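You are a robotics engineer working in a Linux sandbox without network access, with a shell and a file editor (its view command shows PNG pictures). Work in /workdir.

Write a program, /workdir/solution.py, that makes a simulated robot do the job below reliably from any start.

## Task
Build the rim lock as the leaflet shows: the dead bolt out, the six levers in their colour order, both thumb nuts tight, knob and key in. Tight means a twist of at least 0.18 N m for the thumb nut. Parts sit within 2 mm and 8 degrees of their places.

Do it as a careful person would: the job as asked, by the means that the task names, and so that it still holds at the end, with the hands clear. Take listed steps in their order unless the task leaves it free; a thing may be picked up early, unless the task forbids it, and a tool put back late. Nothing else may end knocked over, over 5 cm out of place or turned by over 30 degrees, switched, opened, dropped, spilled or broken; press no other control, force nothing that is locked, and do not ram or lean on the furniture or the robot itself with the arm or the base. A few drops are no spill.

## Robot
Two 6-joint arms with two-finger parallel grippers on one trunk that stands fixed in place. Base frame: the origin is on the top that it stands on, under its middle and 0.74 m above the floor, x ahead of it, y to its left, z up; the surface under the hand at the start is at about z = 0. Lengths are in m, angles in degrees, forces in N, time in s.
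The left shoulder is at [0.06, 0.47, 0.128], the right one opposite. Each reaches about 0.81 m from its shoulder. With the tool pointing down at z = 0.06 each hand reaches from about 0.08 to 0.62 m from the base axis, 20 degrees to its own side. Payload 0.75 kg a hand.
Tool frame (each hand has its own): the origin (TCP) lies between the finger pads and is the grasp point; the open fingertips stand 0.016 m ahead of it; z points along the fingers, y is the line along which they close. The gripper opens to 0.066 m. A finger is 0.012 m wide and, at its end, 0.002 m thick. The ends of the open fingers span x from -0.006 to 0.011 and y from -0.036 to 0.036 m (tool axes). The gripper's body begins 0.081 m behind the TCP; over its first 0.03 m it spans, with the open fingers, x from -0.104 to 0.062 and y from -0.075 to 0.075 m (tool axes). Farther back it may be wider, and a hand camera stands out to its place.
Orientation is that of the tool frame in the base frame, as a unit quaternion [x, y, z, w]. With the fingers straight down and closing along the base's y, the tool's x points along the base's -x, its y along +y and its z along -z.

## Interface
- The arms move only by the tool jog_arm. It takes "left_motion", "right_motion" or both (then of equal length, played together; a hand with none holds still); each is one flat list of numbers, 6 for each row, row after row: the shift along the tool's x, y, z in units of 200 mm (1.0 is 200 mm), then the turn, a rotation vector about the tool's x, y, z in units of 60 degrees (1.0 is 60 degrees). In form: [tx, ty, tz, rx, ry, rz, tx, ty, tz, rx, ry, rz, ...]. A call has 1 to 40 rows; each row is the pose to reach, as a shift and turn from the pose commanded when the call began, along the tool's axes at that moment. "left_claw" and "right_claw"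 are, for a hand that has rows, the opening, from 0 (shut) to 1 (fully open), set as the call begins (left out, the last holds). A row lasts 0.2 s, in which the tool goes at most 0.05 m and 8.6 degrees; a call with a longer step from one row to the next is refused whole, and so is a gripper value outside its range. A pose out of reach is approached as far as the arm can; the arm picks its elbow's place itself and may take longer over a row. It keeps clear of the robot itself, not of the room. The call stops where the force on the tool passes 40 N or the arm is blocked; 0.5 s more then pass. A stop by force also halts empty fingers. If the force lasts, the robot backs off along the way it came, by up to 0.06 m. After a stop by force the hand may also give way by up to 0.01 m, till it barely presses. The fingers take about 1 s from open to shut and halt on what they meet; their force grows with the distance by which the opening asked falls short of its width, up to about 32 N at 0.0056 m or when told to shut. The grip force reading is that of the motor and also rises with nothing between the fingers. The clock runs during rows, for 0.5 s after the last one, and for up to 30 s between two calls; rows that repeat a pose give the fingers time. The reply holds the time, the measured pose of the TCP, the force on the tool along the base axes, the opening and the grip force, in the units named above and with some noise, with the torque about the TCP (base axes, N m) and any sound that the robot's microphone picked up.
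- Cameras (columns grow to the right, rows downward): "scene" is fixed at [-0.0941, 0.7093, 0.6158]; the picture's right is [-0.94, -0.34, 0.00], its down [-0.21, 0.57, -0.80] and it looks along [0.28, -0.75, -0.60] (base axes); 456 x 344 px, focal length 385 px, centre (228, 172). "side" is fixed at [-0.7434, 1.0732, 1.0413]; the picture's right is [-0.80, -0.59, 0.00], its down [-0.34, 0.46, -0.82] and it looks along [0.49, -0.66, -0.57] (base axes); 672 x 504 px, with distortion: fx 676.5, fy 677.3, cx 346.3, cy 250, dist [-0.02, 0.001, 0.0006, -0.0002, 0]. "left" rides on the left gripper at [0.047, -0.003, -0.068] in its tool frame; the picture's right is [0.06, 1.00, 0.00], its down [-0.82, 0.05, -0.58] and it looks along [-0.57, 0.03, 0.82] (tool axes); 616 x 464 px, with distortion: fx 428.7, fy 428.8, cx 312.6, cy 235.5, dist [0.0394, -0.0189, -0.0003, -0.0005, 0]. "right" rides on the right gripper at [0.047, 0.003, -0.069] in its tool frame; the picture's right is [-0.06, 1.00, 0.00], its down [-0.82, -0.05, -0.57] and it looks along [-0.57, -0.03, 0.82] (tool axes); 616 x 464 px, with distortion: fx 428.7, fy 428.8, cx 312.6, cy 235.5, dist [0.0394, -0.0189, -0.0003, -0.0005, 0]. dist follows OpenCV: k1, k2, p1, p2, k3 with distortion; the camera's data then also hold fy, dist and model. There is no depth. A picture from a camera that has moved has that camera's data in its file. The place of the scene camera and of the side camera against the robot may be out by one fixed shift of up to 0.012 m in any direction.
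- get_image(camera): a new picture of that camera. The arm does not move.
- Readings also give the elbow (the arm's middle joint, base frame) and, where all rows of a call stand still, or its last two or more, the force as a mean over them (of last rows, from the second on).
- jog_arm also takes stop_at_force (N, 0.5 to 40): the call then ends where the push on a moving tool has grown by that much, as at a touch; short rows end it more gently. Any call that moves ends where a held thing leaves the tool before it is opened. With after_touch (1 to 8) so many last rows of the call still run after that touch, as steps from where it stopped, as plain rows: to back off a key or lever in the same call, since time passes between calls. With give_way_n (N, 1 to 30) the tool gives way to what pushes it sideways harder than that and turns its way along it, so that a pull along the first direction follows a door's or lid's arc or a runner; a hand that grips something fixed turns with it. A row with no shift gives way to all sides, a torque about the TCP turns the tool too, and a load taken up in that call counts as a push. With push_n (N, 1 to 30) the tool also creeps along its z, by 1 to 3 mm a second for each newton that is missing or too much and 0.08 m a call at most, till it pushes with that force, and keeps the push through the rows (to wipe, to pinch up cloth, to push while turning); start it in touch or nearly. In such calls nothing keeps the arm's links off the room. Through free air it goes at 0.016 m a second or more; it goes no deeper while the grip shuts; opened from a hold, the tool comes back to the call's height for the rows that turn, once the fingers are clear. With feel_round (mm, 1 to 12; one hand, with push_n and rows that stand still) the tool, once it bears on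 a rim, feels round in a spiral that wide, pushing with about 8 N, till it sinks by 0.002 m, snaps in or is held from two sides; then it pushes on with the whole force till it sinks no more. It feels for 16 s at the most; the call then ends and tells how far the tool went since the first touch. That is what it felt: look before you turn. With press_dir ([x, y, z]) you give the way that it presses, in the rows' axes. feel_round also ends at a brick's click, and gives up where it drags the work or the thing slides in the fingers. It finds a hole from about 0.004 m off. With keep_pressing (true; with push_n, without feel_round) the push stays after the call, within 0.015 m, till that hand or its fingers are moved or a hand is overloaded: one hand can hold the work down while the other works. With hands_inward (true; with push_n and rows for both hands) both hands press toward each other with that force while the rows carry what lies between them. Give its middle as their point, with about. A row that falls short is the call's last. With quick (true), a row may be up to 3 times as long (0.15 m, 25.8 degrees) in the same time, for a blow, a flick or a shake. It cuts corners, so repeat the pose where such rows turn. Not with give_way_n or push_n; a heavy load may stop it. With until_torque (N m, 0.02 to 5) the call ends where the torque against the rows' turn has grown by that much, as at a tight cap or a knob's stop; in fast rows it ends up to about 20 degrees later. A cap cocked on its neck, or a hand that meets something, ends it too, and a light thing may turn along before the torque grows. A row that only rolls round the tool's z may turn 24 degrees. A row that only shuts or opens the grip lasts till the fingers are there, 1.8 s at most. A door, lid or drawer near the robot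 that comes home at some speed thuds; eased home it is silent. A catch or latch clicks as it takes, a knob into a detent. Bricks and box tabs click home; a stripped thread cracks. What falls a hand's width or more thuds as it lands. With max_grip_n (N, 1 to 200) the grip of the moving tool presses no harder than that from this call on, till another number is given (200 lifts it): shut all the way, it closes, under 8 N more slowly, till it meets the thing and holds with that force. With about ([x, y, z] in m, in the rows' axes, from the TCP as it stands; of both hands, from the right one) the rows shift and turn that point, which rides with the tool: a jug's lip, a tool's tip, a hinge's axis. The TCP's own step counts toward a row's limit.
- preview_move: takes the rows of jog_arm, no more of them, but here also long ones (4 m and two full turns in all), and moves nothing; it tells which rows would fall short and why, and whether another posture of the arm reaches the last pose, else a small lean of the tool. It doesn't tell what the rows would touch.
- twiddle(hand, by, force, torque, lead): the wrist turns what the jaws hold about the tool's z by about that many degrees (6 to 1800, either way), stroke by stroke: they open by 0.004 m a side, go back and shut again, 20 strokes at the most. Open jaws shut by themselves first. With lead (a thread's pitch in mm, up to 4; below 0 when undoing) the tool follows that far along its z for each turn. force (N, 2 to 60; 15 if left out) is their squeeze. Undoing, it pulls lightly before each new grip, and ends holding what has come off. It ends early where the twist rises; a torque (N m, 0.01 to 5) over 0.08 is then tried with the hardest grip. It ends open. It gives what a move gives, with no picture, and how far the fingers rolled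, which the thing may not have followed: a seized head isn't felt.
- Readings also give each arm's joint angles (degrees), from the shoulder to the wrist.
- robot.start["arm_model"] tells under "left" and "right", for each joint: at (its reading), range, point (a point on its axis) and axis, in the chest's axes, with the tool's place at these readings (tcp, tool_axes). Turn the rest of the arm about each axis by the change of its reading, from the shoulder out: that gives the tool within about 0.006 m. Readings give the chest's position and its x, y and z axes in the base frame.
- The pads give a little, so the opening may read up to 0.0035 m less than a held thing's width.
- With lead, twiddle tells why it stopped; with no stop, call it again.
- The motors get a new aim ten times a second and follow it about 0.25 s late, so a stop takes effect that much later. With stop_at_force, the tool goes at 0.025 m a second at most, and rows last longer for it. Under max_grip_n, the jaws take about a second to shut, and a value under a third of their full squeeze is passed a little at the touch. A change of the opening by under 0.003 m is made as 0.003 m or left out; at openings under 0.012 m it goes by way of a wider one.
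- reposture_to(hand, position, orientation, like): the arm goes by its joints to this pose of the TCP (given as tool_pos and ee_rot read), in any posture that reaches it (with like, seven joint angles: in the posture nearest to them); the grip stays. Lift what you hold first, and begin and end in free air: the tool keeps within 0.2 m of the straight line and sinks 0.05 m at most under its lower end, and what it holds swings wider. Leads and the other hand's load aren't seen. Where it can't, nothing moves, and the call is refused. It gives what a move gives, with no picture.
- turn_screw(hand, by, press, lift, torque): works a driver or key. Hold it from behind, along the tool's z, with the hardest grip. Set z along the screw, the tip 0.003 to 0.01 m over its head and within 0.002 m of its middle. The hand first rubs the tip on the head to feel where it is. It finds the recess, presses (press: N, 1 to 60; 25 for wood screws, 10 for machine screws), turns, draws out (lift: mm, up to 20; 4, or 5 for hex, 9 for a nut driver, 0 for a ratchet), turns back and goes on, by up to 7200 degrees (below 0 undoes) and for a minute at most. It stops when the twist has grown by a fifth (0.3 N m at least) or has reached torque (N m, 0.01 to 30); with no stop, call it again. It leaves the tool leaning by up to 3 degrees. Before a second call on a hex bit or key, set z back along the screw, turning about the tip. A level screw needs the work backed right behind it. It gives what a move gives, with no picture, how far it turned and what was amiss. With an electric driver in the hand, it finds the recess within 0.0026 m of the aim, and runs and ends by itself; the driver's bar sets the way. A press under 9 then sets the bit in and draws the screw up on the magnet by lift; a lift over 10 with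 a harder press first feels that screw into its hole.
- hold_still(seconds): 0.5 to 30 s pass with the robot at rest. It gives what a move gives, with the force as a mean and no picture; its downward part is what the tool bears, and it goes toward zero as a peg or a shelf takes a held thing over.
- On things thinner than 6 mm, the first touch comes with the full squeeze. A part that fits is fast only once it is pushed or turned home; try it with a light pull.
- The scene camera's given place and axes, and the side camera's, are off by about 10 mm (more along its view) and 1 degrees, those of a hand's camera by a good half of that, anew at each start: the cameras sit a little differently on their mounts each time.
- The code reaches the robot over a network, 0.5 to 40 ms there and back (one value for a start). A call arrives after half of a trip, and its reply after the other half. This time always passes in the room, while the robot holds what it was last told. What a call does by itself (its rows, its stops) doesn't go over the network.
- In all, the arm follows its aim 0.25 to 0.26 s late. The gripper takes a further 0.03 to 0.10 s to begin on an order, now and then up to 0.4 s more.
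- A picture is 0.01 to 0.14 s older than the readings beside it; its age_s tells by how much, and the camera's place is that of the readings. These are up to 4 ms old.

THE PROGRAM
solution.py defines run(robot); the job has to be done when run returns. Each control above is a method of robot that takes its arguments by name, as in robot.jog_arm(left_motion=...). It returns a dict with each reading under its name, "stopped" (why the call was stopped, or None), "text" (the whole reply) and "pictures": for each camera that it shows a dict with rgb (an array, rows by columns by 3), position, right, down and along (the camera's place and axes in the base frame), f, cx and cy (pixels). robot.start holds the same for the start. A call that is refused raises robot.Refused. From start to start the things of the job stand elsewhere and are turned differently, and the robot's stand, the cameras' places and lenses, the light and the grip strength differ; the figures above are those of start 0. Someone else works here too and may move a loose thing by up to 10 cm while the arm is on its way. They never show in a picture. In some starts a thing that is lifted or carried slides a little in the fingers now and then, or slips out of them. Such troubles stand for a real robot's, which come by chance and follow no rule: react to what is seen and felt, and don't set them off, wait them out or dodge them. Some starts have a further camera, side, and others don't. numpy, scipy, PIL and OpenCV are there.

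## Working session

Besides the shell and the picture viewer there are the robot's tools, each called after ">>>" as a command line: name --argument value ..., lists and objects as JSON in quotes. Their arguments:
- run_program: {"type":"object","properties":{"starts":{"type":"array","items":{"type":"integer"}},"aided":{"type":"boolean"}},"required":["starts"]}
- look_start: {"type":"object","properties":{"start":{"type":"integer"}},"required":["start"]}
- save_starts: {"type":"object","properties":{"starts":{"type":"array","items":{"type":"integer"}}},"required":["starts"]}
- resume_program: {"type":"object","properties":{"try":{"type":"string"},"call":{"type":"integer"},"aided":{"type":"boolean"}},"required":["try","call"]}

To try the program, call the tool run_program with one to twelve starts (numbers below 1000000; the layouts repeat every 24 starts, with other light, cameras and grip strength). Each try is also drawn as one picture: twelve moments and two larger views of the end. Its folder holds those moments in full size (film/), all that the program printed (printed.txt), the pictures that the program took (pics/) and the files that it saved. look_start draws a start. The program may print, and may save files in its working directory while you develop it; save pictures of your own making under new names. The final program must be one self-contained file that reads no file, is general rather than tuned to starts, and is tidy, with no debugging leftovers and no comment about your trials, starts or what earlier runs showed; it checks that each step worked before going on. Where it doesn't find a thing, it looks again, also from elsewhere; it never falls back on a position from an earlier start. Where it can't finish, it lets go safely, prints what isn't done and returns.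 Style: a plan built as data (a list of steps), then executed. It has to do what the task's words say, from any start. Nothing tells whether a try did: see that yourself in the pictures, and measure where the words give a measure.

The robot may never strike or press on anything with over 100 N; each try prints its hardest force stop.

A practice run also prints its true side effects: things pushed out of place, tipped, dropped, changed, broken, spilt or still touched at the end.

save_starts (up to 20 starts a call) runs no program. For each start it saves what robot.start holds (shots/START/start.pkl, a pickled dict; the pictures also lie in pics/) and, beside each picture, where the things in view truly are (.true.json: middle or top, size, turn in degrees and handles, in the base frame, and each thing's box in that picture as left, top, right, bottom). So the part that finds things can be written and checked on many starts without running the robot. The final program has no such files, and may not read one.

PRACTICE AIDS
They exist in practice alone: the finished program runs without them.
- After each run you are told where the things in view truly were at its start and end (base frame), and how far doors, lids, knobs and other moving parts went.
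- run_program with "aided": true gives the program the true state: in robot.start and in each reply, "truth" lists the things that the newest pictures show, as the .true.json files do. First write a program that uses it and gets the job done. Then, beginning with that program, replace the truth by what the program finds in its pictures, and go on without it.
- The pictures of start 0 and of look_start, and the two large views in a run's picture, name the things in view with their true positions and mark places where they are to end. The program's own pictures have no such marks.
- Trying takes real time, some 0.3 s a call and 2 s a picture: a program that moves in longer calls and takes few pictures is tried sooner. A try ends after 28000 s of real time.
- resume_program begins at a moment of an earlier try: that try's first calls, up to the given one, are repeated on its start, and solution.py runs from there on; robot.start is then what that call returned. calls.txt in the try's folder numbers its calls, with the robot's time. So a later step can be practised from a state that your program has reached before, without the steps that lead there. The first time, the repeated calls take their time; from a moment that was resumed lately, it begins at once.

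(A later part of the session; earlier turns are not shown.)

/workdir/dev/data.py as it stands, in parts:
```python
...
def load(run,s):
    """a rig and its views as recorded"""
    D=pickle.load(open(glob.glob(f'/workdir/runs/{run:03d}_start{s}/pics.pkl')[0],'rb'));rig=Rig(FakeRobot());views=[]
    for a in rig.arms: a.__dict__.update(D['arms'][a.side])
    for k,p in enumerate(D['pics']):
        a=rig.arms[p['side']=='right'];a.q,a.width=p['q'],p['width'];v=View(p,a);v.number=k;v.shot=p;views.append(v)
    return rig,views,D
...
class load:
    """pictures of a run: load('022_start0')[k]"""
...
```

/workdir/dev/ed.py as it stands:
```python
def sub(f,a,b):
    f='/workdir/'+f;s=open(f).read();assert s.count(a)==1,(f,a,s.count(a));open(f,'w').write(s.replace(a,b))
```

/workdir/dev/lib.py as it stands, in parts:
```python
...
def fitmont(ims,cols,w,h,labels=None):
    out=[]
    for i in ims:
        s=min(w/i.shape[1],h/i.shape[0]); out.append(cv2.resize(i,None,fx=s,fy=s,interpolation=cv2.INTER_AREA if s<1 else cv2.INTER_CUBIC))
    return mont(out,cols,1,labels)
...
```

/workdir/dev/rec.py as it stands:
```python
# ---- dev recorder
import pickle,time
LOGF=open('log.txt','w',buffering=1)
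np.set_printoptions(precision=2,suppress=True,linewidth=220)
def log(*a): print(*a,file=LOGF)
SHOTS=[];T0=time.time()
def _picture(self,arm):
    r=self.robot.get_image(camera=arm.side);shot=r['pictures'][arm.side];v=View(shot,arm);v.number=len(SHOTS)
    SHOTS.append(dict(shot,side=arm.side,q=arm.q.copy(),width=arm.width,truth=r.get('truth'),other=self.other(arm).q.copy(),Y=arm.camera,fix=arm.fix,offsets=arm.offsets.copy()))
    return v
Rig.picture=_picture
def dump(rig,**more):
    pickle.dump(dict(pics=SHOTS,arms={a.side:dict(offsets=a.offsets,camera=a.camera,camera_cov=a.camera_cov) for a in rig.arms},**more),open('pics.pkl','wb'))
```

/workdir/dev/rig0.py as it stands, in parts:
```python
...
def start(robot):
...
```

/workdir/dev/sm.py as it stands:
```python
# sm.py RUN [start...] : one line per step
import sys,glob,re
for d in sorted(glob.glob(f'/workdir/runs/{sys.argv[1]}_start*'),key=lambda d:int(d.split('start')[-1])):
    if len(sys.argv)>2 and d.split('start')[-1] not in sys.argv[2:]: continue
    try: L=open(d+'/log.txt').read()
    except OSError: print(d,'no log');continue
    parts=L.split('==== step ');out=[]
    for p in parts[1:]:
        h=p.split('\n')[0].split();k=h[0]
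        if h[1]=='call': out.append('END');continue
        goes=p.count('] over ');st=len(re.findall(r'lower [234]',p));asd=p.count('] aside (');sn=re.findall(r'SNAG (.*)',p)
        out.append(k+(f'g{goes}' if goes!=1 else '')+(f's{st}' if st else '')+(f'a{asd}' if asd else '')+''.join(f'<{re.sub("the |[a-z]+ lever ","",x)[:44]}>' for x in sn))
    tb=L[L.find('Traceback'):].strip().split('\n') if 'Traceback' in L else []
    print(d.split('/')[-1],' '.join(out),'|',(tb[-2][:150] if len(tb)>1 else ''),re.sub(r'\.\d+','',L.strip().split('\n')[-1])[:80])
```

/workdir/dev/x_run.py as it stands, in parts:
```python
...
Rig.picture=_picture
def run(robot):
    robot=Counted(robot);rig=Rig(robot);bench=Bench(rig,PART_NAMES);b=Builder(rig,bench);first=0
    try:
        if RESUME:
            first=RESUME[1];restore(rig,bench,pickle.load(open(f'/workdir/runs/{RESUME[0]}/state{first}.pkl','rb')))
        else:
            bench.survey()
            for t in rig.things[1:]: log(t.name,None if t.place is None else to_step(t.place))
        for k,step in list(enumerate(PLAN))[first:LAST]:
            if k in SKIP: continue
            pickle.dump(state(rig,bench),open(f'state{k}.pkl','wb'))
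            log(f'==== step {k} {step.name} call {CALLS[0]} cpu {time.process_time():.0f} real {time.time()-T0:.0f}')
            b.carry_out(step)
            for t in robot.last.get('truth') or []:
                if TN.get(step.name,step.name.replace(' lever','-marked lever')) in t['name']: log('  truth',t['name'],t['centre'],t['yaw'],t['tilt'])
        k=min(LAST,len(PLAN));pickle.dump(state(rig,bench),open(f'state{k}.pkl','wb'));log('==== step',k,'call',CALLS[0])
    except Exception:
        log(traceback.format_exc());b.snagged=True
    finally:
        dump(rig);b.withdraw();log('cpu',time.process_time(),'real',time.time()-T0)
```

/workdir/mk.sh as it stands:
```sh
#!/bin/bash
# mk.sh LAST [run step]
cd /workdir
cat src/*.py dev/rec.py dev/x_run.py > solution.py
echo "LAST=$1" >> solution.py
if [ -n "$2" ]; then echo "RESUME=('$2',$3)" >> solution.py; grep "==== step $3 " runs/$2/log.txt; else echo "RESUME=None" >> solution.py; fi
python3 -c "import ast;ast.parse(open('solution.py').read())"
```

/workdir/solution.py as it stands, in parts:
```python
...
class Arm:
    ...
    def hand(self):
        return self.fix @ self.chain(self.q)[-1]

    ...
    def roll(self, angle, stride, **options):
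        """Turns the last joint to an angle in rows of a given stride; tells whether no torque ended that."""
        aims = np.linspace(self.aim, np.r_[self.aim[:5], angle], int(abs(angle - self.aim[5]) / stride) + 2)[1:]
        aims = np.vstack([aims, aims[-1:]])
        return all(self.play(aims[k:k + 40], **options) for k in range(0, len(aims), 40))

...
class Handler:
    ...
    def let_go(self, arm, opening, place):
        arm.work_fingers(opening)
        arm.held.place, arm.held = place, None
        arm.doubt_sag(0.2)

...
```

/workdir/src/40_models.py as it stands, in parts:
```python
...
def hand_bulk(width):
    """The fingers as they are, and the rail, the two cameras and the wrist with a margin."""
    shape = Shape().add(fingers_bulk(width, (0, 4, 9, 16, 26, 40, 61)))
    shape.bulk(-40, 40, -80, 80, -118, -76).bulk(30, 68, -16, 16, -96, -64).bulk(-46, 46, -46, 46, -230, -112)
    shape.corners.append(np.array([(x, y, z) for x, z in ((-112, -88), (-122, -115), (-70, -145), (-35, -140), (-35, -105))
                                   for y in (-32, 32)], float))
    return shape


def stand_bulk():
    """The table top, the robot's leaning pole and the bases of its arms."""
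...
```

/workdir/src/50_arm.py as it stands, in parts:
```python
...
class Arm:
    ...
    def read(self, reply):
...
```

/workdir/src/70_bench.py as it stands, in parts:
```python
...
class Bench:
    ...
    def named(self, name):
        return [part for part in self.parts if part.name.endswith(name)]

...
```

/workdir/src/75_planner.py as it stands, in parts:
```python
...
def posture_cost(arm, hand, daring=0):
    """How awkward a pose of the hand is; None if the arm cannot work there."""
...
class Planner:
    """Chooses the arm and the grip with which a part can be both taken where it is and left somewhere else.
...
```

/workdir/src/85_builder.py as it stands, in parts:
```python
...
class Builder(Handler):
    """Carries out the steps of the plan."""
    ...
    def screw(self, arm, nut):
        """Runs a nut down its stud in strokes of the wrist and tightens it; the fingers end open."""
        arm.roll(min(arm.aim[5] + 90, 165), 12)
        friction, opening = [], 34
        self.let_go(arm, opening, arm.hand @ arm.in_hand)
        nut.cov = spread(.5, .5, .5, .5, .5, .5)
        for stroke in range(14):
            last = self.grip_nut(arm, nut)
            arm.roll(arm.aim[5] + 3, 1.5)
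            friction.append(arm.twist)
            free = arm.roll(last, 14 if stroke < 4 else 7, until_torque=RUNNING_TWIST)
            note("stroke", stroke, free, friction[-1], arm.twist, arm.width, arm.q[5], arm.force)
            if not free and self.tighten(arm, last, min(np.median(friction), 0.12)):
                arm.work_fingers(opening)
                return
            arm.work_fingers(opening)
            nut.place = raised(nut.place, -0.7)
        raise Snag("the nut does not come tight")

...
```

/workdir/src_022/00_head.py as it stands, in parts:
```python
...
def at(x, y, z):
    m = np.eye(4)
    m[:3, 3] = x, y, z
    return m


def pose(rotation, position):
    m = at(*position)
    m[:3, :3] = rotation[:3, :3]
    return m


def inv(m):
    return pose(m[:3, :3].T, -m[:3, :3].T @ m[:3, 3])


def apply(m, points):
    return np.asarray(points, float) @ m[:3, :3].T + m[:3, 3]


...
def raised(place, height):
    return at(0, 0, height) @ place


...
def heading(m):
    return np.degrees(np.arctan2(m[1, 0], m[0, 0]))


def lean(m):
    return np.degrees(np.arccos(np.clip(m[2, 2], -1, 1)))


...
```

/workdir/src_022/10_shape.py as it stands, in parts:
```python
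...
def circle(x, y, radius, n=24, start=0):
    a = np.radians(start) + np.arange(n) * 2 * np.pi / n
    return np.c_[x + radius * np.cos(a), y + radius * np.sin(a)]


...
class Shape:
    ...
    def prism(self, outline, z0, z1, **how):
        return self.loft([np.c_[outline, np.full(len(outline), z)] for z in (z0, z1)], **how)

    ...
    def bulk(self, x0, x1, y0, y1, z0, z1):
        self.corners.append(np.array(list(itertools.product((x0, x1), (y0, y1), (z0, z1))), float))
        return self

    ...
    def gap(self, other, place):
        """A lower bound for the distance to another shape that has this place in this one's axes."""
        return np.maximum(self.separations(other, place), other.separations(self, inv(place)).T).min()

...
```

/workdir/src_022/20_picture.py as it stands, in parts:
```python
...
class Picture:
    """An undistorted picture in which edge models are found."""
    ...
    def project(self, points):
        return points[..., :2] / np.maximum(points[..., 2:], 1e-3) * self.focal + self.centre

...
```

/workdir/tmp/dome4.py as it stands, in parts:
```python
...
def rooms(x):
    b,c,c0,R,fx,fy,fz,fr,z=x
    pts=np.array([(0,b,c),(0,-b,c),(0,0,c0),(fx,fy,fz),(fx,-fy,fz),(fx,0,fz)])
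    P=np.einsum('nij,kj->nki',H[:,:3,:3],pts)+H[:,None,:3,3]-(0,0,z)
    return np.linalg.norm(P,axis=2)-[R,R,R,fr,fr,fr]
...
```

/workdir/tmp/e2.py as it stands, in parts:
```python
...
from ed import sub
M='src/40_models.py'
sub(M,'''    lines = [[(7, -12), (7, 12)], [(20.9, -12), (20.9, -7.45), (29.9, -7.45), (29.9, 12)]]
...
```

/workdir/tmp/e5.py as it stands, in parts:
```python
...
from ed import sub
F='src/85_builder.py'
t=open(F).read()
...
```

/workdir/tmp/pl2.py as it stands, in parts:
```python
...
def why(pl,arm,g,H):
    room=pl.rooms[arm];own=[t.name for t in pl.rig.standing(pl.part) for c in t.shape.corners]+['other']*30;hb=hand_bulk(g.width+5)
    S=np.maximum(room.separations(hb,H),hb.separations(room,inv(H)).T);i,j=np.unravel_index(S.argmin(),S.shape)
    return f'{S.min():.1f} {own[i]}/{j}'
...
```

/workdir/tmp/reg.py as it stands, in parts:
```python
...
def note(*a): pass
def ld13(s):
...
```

View /workdir/tmp/a.png

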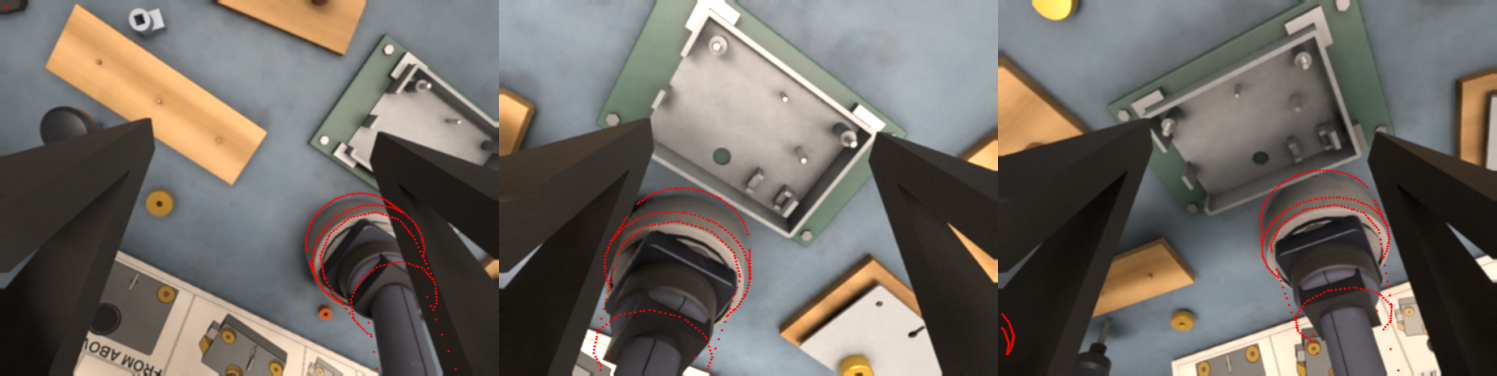

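```bash
cd /workdir && cat > tmp/q.py <<'E'
exec(open('/workdir/dev/data.py').read())
ims=[]
for s in (0,22,5,9,13,17):
    st=pickle.load(open(f'shots/{s}/start.pkl','rb'))
    for cam in ('side','scene'):
        if cam not in st['pictures']: continue
        p=st['pictures'][cam];pic=Picture(p)
        for side in ('left','right'):
            T=pose(Rotation.from_quat(st[side+'_ee_rot']).as_matrix(),np.array(st[side+'_tool_pos'])*1000);M=inv(pic.given)@T
            c=apply(M,(0,0,-100));u=pic.project(c)
            if not(70<u[0]<pic.size[0]-70 and 70<u[1]<pic.size[1]-70): continue
            k=pic.focal[0]/c[2];h=int(150*k);S=3.5/k*0.45
            A=np.array([[S,0,-(u[0]-h)*S],[0,S,-(u[1]-h)*S]]);im=cv2.warpAffine((255*(p['rgb'][:,:,::-1]/255.)**.55).astype(np.uint8),A,(470,470),flags=cv2.INTER_CUBIC)
            for j,C in enumerate(hand_bulk(66).corners[14:]):
                q=pic.project(apply(M,C))@A[:,:2].T+A[:,2];cv2.polylines(im,[cv2.convexHull(q.astype(np.int32))],True,[(0,0,255),(0,255,0),(255,0,0),(255,0,255)][j],1,cv2.LINE_AA)
            ims.append((k,im))
ims.sort(key=lambda x:-x[0]);print([round(k,2) for k,_ in ims]);cv2.imwrite('tmp/a.png',fitmont([i for _,i in ims[:8]],4,470,470))
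E
python3 tmp/q.py
```

```text
[np.float64(0.96), np.float64(0.86), np.float64(0.77), np.float64(0.65), np.float64(0.51), np.float64(0.46), np.float64(0.46), np.float64(0.42), np.float64(0.42)]
```

View /workdir/tmp/a.png

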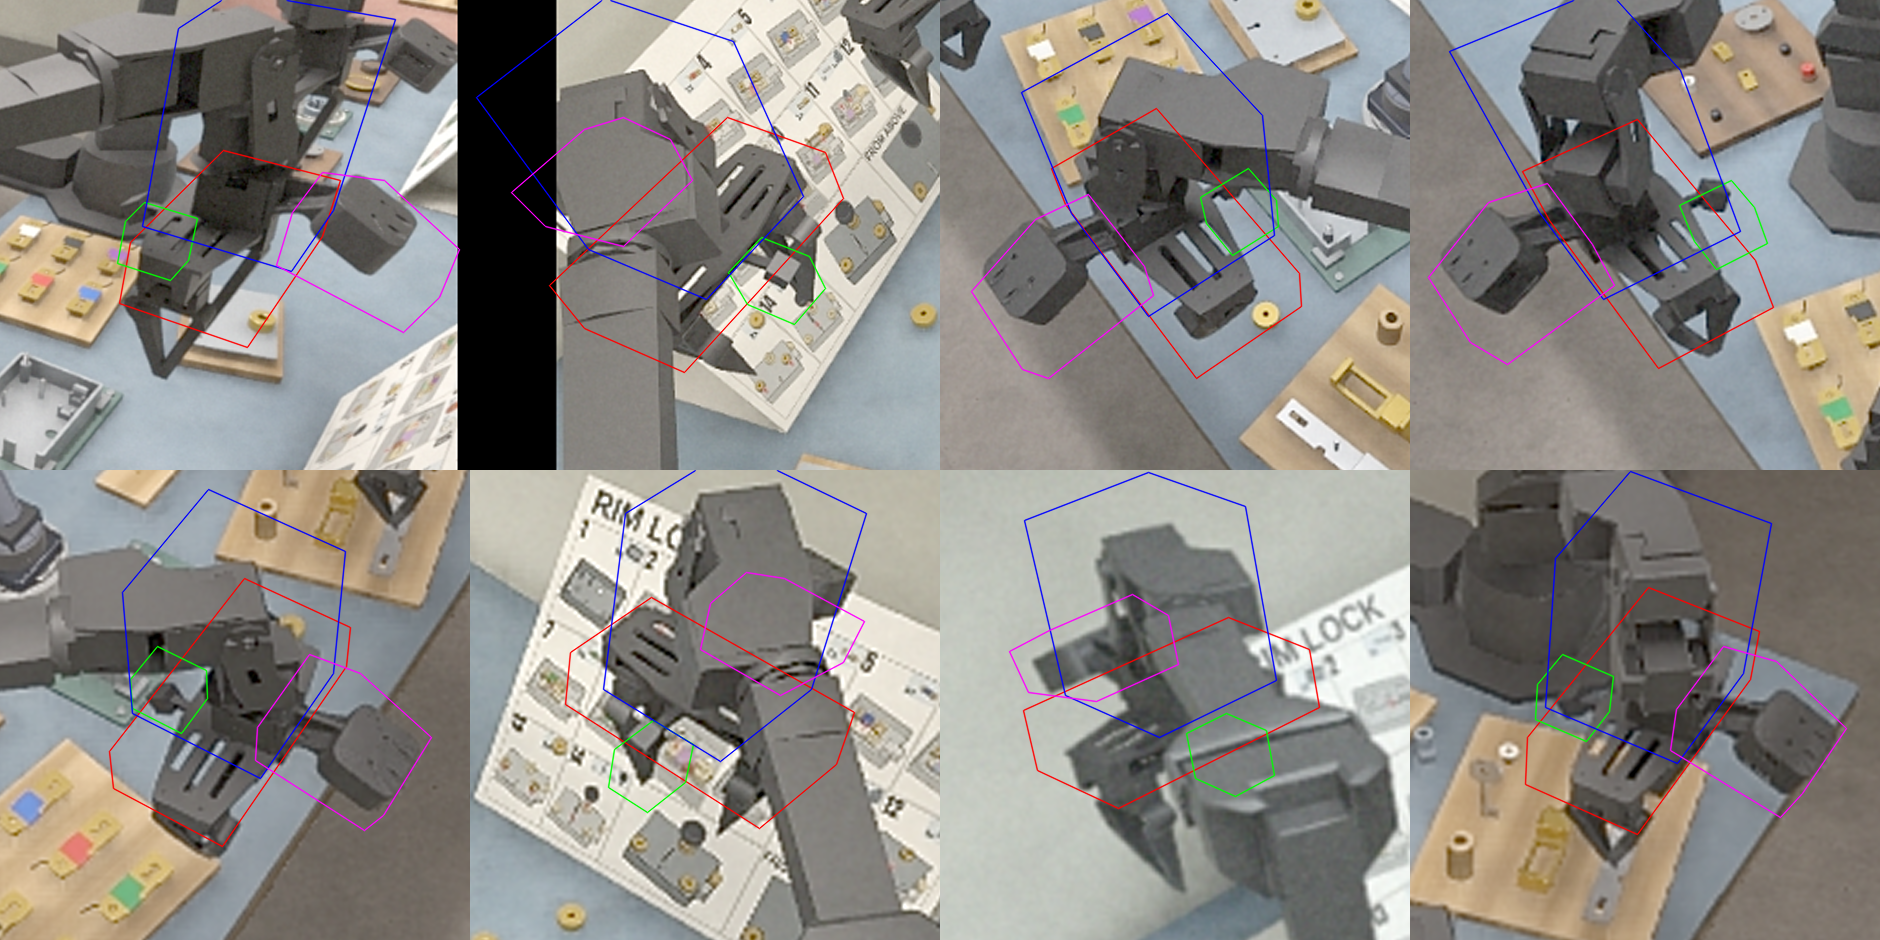

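```bash
cd /workdir && python3 - <<'E'
exec(open('dev/ed.py').read())
sub('src/40_models.py','''    shape.bulk(-40, 40, -80, 80, -118, -76).bulk(30, 68, -16, 16, -96, -64).bulk(-46, 46, -46, 46, -230, -112)
''','''    shape.corners.append(np.array([(a * x, b * y, z) for x, y, back in ((27, 78, -100), (39, 36, -118))
                                   for a, b, z in itertools.product((-1, 1), (-1, 1), (back, -77))], float))
    shape.bulk(30, 68, -16, 16, -96, -64).prism(circle(0, 0, 44, 12), -230, -112)
''')
E
sed -n 1,133p src/10_shape.py | grep -n "def prism" -A22; cat > tmp/q.py <<'E'
exec(open('/workdir/tmp/pl2.py').read().split("if __name__=='__main__':\n  dbg")[0])
exec(open('/workdir/tmp/reg.py').read().split("for s in map")[0].split("def note(*a): pass")[1])
st=stand_bulk();st.corners=st.corners[1:4]
G=np.array([st.gap(hand_bulk(66),H) for s,p,H in pickle.load(open('tmp/bound.pkl','rb')) if p]);print(np.percentile(G,[0,10,50,90,97,100]).round(1))
B,S,V,D=ld13(22);rig=B.rig
part=B.named('key bush')[0];part.place=at(-81,-21,0);pl=Planner(rig,B,part,3)
for arm in rig.arms[1:]:
  R=[]
  for g in part.kind.grips:
    for tw in part.kind.twins[:24]:
      H=part.place@tw@g.place
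      if lean(H)<110: continue
      c=posture_cost(arm,H,3)
      if c is None: continue
      w=why(pl,arm,g,H)
      R.append((float(w.split()[0]),w,round(g.pitch),round(heading(H)),float(pl.rooms[arm].gap(hand_bulk(19),H@at(0,0,-35)).round(1)),float(pl.rooms[arm].gap(hand_bulk(19),raised(H,40)).round(1))))
  print(arm.side,len(R),*sorted(R)[::-1][:10],sep='\n')
E
python3 tmp/q.py
```

```text
39:    def prism(self, outline, z0, z1, **how):
40-        return self.loft([np.c_[outline, np.full(len(outline), z)] for z in (z0, z1)], **how)
41-
42-    def box(self, x0, x1, y0, y1, z0, z1, **how):
43-        return self.prism(rectangle(x0, x1, y0, y1), z0, z1, **how)
44-
45-    def lathe(self, x, y, profile, **how):
46-        return self.loft([np.c_[circle(x, y, r), np.full(24, z)] for r, z in profile], **how)
47-
48-    def rod(self, x, y, radius, z0, z1, **how):
49-        return self.lathe(x, y, [(radius, z0), (radius, z1)], **how)
50-
51-    def mark(self, points, normal=(0, 0, 1)):
52-        """An open line drawn on a face."""
53-        rows = [[a, b, normal, normal, (1, 0, 0)] for a, b in zip(points, points[1:])]
54-        self.edges = np.vstack([self.edges, np.array(rows, float)])
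55-        return self
56-
57-    def bulk(self, x0, x1, y0, y1, z0, z1):
58-        self.corners.append(np.array(list(itertools.product((x0, x1), (y0, y1), (z0, z1))), float))
59-        return self
60-
61-    def add(self, other, place=np.eye(4), edges=True):
[-24.9 -16.4  -7.7   0.4   2.4   5.6]
right
316
(-1.3, '-1.3 leaflet/14', -30, 90, 12.7, 7.4)
(-3.2, '-3.2 stand/14', -10, 75, 6.2, -0.0)
(-3.5, '-3.5 leaflet/14', 20, 135, -8.8, -10.4)
(-3.8, '-3.8 stand/14', -20, 90, 8.9, 3.4)
(-4.4, '-4.4 leaflet/14', -20, 75, 8.6, 9.1)
(-4.8, '-4.8 stand/14', 20, 120, -11.3, -9.8)
(-6.0, '-6.0 leaflet/14', 40, -90, 5.9, -12.4)
(-6.2, '-6.2 stand/17', 20, -90, -18.4, -17.7)
(-6.5, '-6.5 stand/17', 10, -105, -16.4, -18.0)
(-7.5, '-7.5 stand/17', 30, -90, -11.9, -19.0)
```

```bash
cd /workdir && python3 - <<'E'
exec(open('dev/ed.py').read())
sub('src/85_builder.py',"14 if stroke < 4 else 7,","21 if stroke < 4 else 10,")
sub('dev/x_run.py','''def run(robot):
''','''def quick_nuts():
    def screw(self,arm,nut):
        arm.roll(min(arm.aim[5]+40,165),12);self.let_go(arm,34,arm.hand@arm.in_hand)
    Builder.screw=screw;old=Builder.seated
    def seated(self,step,part,views=()):
        if step.screwed and views: part.seat=raised(step.seat,5);return True
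        return old(self,step,part,views)
    Builder.seated=seated
def run(robot):
''')
s=open('dev/sm.py').read().replace("r'lower [234]'","r' lower [234]'").replace("if goes!=1 else","if goes>1 else")
open('dev/sm.py','w').write(s)
E
./mk.sh 99; echo "SKIP=(0,1,2,3,4,5,6,7,9,12,15);quick_nuts()" >> solution.py
```

```text
(no output)
```

>>> run_program --starts '[22,8,13,1,6,16]' --aided true

```text
start 22: the program ran to its end; ended at 213 s after 117 calls; force stops 0; side effects: ll bush is still touched; picture: runs/025_start22/film.png
truly, at the start (base frame, m): dead bolt middle [0.274, 0.229, 0.031], turned 103.0 degrees; red-marked lever middle [0.214, -0.206, 0.021], turned 79.0 degrees; white-marked lever middle [0.253, -0.313, 0.021], turned 79.0 degrees; blue-marked lever middle [0.157, -0.195, 0.021], turned 79.0 degrees; black-marked lever middle [0.196, -0.302, 0.021], turned 79.0 degrees; green-marked lever middle [0.271, -0.217, 0.021], turned 79.0 degrees; purple-marked lever middle [0.139, -0.291, 0.021], turned 79.0 degrees; packing washer middle [0.137, 0.297, 0.022], turned 103.0 degrees; key bush middle [-0.079, -0.021, 0.005], turned 50.0 degrees; latch bolt middle [0.219, 0.217, 0.029], turned 103.0 degrees; knob follower middle [0.068, 0.275, 0.012], turned 139.0 degrees; latch spring middle [0.25, 0.332, 0.016], turned 13.0 degrees; rim lock cover middle [0.018, -0.197, 0.03], turned 82.0 degrees; door knob middle [-0.035, 0.272, 0.034], turned -150.0 degrees; pipe key middle [0.152, 0.232, 0.042], turned 103.0 degrees; thumb nut middle [0.244, 0.083, 0.007], turned -42.0 degrees
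truly, at the end (base frame, m): dead bolt middle [0.274, 0.229, 0.031], turned 103.0 degrees; red-marked lever middle [0.214, -0.206, 0.021], turned 79.0 degrees; white-marked lever middle [0.253, -0.313, 0.021], turned 79.0 degrees; blue-marked lever middle [0.157, -0.195, 0.021], turned 79.0 degrees; black-marked lever middle [0.196, -0.302, 0.021], turned 79.0 degrees; green-marked lever middle [0.271, -0.217, 0.021], turned 79.0 degrees; purple-marked lever middle [0.139, -0.291, 0.021], turned 79.0 degrees; packing washer middle [0.137, 0.297, 0.022], turned 103.0 degrees; key bush middle [-0.075, -0.022, 0.106], turned 52.0 degrees; latch bolt middle [0.219, 0.217, 0.029], turned 103.0 degrees; knob follower middle [0.068, 0.275, 0.012], turned 139.0 degrees; latch spring middle [0.25, 0.332, 0.016], turned 13.0 degrees; rim lock cover middle [0.018, -0.197, 0.03], turned 82.0 degrees; door knob middle [-0.035, 0.272, 0.034], turned -150.0 degrees; pipe key middle [0.152, 0.232, 0.042], turned 103.0 degrees; thumb nut middle [0.244, 0.083, 0.007], turned -42.0 degrees
key bush: there is no free way for the right hand
key bush: there is no free way for the right hand
key bush: there is no free way for the right hand
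key bush: there is no free way for the right hand
key bush: there is no free way for the right hand
key bush: there is no free way for the right hand
key bush: there is no free way for the right hand
key bush: there is no free way for the right hand
The right hand could not withdraw: there is no free way for the right hand
The right hand could not withdraw: there is no free way for the right hand

start 8: the program ran to its end; ended at 938 s after 527 calls; force stops 0; side effects: none; picture: runs/025_start8/film.png
truly, at the start (base frame, m): dead bolt middle [0.042, -0.205, 0.031], turned -100.0 degrees; red-marked lever middle [0.098, 0.199, 0.021], turned -78.0 degrees; white-marked lever middle [0.021, 0.283, 0.021], turned -78.0 degrees; blue-marked lever middle [0.155, 0.211, 0.021], turned -78.0 degrees; black-marked lever middle [0.078, 0.295, 0.021], turned -78.0 degrees; green-marked lever middle [0.041, 0.187, 0.021], turned -78.0 degrees; purple-marked lever middle [0.135, 0.307, 0.021], turned -78.0 degrees; packing washer middle [0.142, -0.321, 0.022], turned -100.0 degrees; key bush middle [0.068, 0.014, 0.005], turned -126.0 degrees; latch bolt middle [0.097, -0.215, 0.029], turned -100.0 degrees; knob follower middle [0.224, -0.242, 0.01], turned -167.0 degrees; latch spring middle [0.024, -0.31, 0.016], turned 170.0 degrees; rim lock cover middle [0.295, 0.199, 0.03], turned -104.0 degrees; door knob middle [0.29, -0.317, 0.023], turned 68.0 degrees; pipe key middle [0.153, -0.255, 0.042], turned -100.0 degrees; thumb nut middle [0.326, 0.02, 0.007], turned 38.0 degrees
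truly, at the end (base frame, m): dead bolt middle [0.042, -0.205, 0.031], turned -100.0 degrees; red-marked lever middle [0.098, 0.199, 0.021], turned -78.0 degrees; white-marked lever middle [0.021, 0.283, 0.021], turned -78.0 degrees; blue-marked lever middle [0.155, 0.211, 0.021], turned -78.0 degrees; black-marked lever middle [0.078, 0.295, 0.021], turned -78.0 degrees; green-marked lever middle [0.041, 0.187, 0.021], turned -78.0 degrees; purple-marked lever middle [0.135, 0.307, 0.021], turned -78.0 degrees; packing washer middle [0.142, -0.321, 0.022], turned -100.0 degrees; key bush middle [0.153, -0.007, 0.016], turned -117.0 degrees; latch bolt middle [0.211, -0.038, 0.02], turned -90.0 degrees; knob follower middle [0.211, -0.013, 0.021], turned -94.0 degrees; latch spring middle [0.024, -0.31, 0.016], turned 170.0 degrees; rim lock cover middle [0.183, -0.008, 0.041], turned -90.0 degrees; door knob middle [0.21, -0.016, 0.048], turned 86.0 degrees; pipe key middle [0.153, -0.007, 0.05], turned -89.0 degrees; thumb nut middle [0.15, -0.056, 0.047], turned -7.0 degrees
latch: the arm was stopped: stopped in row 4 (right hand): the held thing left the tool; the commanded pose is now the measured one
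follower: the follower does not come to lie well
cover: the arm was stopped: stopped in row 8 (left hand): the held thing left the tool; the commanded pose is now the measured one

start 13: the program ran to its end; ended at 653 s after 383 calls; force stops 0; side effects: none; picture: runs/025_start13/film.png
truly, at the start (base frame, m): dead bolt middle [0.062, -0.213, 0.031], turned -89.0 degrees; red-marked lever middle [0.079, 0.197, 0.021], turned -96.0 degrees; white-marked lever middle [0.032, 0.3, 0.021], turned -96.0 degrees; blue-marked lever middle [0.137, 0.19, 0.021], turned -96.0 degrees; black-marked lever middle [0.09, 0.294, 0.021], turned -96.0 degrees; green-marked lever middle [0.022, 0.203, 0.021], turned -96.0 degrees; purple-marked lever middle [0.148, 0.288, 0.021], turned -96.0 degrees; packing washer middle [0.181, -0.308, 0.022], turned -89.0 degrees; key bush middle [-0.024, -0.255, 0.005], turned 68.0 degrees; latch bolt middle [0.118, -0.213, 0.029], turned -89.0 degrees; knob follower middle [0.335, -0.207, 0.012], turned -56.0 degrees; latch spring middle [0.063, -0.319, 0.016], turned -179.0 degrees; rim lock cover middle [0.306, 0.23, 0.03], turned -81.0 degrees; door knob middle [0.345, -0.333, 0.034], turned -11.0 degrees; pipe key middle [0.18, -0.241, 0.042], turned -89.0 degrees; thumb nut middle [0.299, -0.107, 0.007], turned -164.0 degrees
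truly, at the end (base frame, m): dead bolt middle [0.062, -0.213, 0.031], turned -89.0 degrees; red-marked lever middle [0.079, 0.197, 0.021], turned -96.0 degrees; white-marked lever middle [0.032, 0.3, 0.021], turned -96.0 degrees; blue-marked lever middle [0.137, 0.19, 0.021], turned -96.0 degrees; black-marked lever middle [0.09, 0.294, 0.021], turned -96.0 degrees; green-marked lever middle [0.022, 0.203, 0.021], turned -96.0 degrees; purple-marked lever middle [0.148, 0.288, 0.021], turned -96.0 degrees; packing washer middle [0.181, -0.308, 0.022], turned -89.0 degrees; key bush middle [0.153, -0.008, 0.016], turned -36.0 degrees; latch bolt middle [0.211, -0.041, 0.02], turned -90.0 degrees; knob follower middle [0.211, -0.014, 0.021], turned -91.0 degrees; latch spring middle [0.063, -0.319, 0.017], turned -179.0 degrees; rim lock cover middle [0.183, -0.01, 0.041], turned -90.0 degrees; door knob middle [0.211, -0.018, 0.048], turned -2.0 degrees; pipe key middle [0.153, -0.008, 0.05], turned -90.0 degrees; thumb nut middle [0.15, 0.038, 0.047], turned -55.0 degrees

start 1: the program ran to its end; ended at 673 s after 414 calls; force stops 0; side effects: none; picture: runs/025_start1/film.png
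truly, at the start (base frame, m): dead bolt middle [0.043, -0.191, 0.031], turned -94.0 degrees; red-marked lever middle [0.062, 0.211, 0.021], turned -91.0 degrees; white-marked lever middle [0.006, 0.31, 0.021], turned -91.0 degrees; blue-marked lever middle [0.12, 0.209, 0.021], turned -91.0 degrees; black-marked lever middle [0.064, 0.309, 0.021], turned -91.0 degrees; green-marked lever middle [0.004, 0.212, 0.021], turned -91.0 degrees; purple-marked lever middle [0.122, 0.307, 0.021], turned -91.0 degrees; packing washer middle [0.155, -0.295, 0.022], turned -94.0 degrees; key bush middle [0.37, -0.261, 0.005], turned 47.0 degrees; latch bolt middle [0.099, -0.195, 0.029], turned -94.0 degrees; knob follower middle [0.189, -0.377, 0.012], turned 152.0 degrees; latch spring middle [0.037, -0.297, 0.016], turned 176.0 degrees; rim lock cover middle [0.286, 0.214, 0.03], turned -109.0 degrees; door knob middle [0.092, -0.323, 0.025], turned 143.0 degrees; pipe key middle [0.159, -0.228, 0.042], turned -94.0 degrees; thumb nut middle [0.418, -0.254, 0.007], turned 127.0 degrees
truly, at the end (base frame, m): dead bolt middle [0.043, -0.191, 0.031], turned -94.0 degrees; red-marked lever middle [0.062, 0.211, 0.021], turned -91.0 degrees; white-marked lever middle [0.006, 0.31, 0.021], turned -91.0 degrees; blue-marked lever middle [0.12, 0.209, 0.021], turned -91.0 degrees; black-marked lever middle [0.064, 0.309, 0.021], turned -91.0 degrees; green-marked lever middle [0.004, 0.212, 0.021], turned -91.0 degrees; purple-marked lever middle [0.122, 0.307, 0.021], turned -91.0 degrees; packing washer middle [0.155, -0.295, 0.022], turned -94.0 degrees; key bush middle [0.154, -0.009, 0.016], turned 42.0 degrees; latch bolt middle [0.213, -0.039, 0.02], turned -91.0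 degrees; knob follower middle [0.213, -0.014, 0.021], turned -93.0 degrees; latch spring middle [0.037, -0.297, 0.016], turned 176.0 degrees; rim lock cover middle [0.185, -0.01, 0.041], turned -90.0 degrees; door knob middle [0.213, -0.018, 0.048], turned 87.0 degrees; pipe key middle [0.154, -0.008, 0.05], turned -90.0 degrees; thumb nut middle [0.151, 0.038, 0.047], turned 70.0 degrees

start 6: the program ran to its end; ended at 718 s after 416 calls; force stops 0; side effects: none; picture: runs/025_start6/film.png
truly, at the start (base frame, m): dead bolt middle [0.032, -0.2, 0.031], turned -89.0 degrees; red-marked lever middle [0.082, 0.199, 0.021], turned -102.0 degrees; white-marked lever middle [0.046, 0.307, 0.021], turned -102.0 degrees; blue-marked lever middle [0.139, 0.187, 0.021], turned -102.0 degrees; black-marked lever middle [0.103, 0.295, 0.021], turned -102.0 degrees; green-marked lever middle [0.025, 0.211, 0.021], turned -102.0 degrees; purple-marked lever middle [0.16, 0.283, 0.021], turned -102.0 degrees; packing washer middle [0.151, -0.296, 0.022], turned -89.0 degrees; key bush middle [0.314, 0.034, 0.005], turned -163.0 degrees; latch bolt middle [0.088, -0.2, 0.029], turned -89.0 degrees; knob follower middle [0.171, -0.373, 0.008], turned -177.0 degrees; latch spring middle [0.033, -0.306, 0.016], turned -179.0 degrees; rim lock cover middle [0.293, 0.213, 0.03], turned -73.0 degrees; door knob middle [0.36, -0.302, 0.034], turned 119.0 degrees; pipe key middle [0.15, -0.229, 0.042], turned -89.0 degrees; thumb nut middle [0.262, -0.011, 0.007], turned -114.0 degrees
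truly, at the end (base frame, m): dead bolt middle [0.032, -0.2, 0.031], turned -89.0 degrees; red-marked lever middle [0.082, 0.199, 0.021], turned -102.0 degrees; white-marked lever middle [0.046, 0.307, 0.021], turned -102.0 degrees; blue-marked lever middle [0.139, 0.187, 0.021], turned -102.0 degrees; black-marked lever middle [0.103, 0.295, 0.021], turned -102.0 degrees; green-marked lever middle [0.025, 0.211, 0.021], turned -102.0 degrees; purple-marked lever middle [0.16, 0.283, 0.021], turned -102.0 degrees; packing washer middle [0.151, -0.296, 0.022], turned -89.0 degrees; key bush middle [0.154, -0.008, 0.016], turned -98.0 degrees; latch bolt middle [0.212, -0.039, 0.02], turned -90.0 degrees; latch spring middle [0.033, -0.306, 0.017], turned -179.0 degrees; rim lock cover middle [0.184, -0.009, 0.041], turned -89.0 degrees; door knob middle [0.212, -0.018, 0.048], turned 178.0 degrees; pipe key middle [0.154, -0.007, 0.05], turned -89.0 degrees; thumb nut middle [0.151, -0.057, 0.047], turned -89.0 degrees; thumb nut middle [0.151, 0.038, 0.047], turned -107.0 degrees

start 16: the program ran to its end; ended at 1011 s after 582 calls; force stops 0; side effects: none; picture: runs/025_start16/film.png
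truly, at the start (base frame, m): dead bolt middle [0.234, 0.192, 0.031], turned 89.0 degrees; red-marked lever middle [0.213, -0.17, 0.021], turned 95.0 degrees; white-marked lever middle [0.28, -0.262, 0.021], turned 95.0 degrees; blue-marked lever middle [0.156, -0.175, 0.021], turned 95.0 degrees; black-marked lever middle [0.222, -0.268, 0.021], turned 95.0 degrees; green-marked lever middle [0.271, -0.165, 0.021], turned 95.0 degrees; purple-marked lever middle [0.165, -0.273, 0.021], turned 95.0 degrees; packing washer middle [0.117, 0.29, 0.022], turned 89.0 degrees; key bush middle [0.306, 0.244, 0.005], turned 166.0 degrees; latch bolt middle [0.178, 0.193, 0.029], turned 89.0 degrees; knob follower middle [0.038, 0.356, 0.012], turned -179.0 degrees; rim lock cover middle [0.016, -0.249, 0.03], turned 80.0 degrees; pipe key middle [0.116, 0.223, 0.042], turned 89.0 degrees; thumb nut middle [0.15, 0.371, 0.007], turned 24.0 degrees; thumb nut middle [0.017, 0.133, 0.019], turned -169.0 degrees; lever board middle [0.219, -0.209, 0.011], turned 95.0 degrees
truly, at the end (base frame, m): dead bolt middle [0.234, 0.192, 0.031], turned 90.0 degrees; red-marked lever middle [0.213, -0.17, 0.021], turned 95.0 degrees; white-marked lever middle [0.28, -0.262, 0.021], turned 95.0 degrees; blue-marked lever middle [0.156, -0.175, 0.021], turned 95.0 degrees; black-marked lever middle [0.222, -0.268, 0.021], turned 95.0 degrees; green-marked lever middle [0.271, -0.165, 0.021], turned 95.0 degrees; purple-marked lever middle [0.165, -0.273, 0.021], turned 95.0 degrees; packing washer middle [0.117, 0.29, 0.022], turned 90.0 degrees; key bush middle [0.147, 0.009, 0.016], turned 21.0 degrees; latch bolt middle [0.089, 0.04, 0.02], turned 90.0 degrees; knob follower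 middle [0.088, 0.015, 0.021], turned 89.0 degrees; rim lock cover middle [0.117, 0.01, 0.041], turned 90.0 degrees; door knob middle [0.089, 0.019, 0.048], turned 89.0 degrees; pipe key middle [0.147, 0.008, 0.05], turned 90.0 degrees; thumb nut middle [0.15, 0.057, 0.047], turned -94.0 degrees; thumb nut middle [0.149, -0.038, 0.047], turned -137.0 degrees
follower: the arm was stopped: stopped in row 18 (left hand): the held thing left the tool; the commanded pose is now the measured one
follower: the follower does not go in
```

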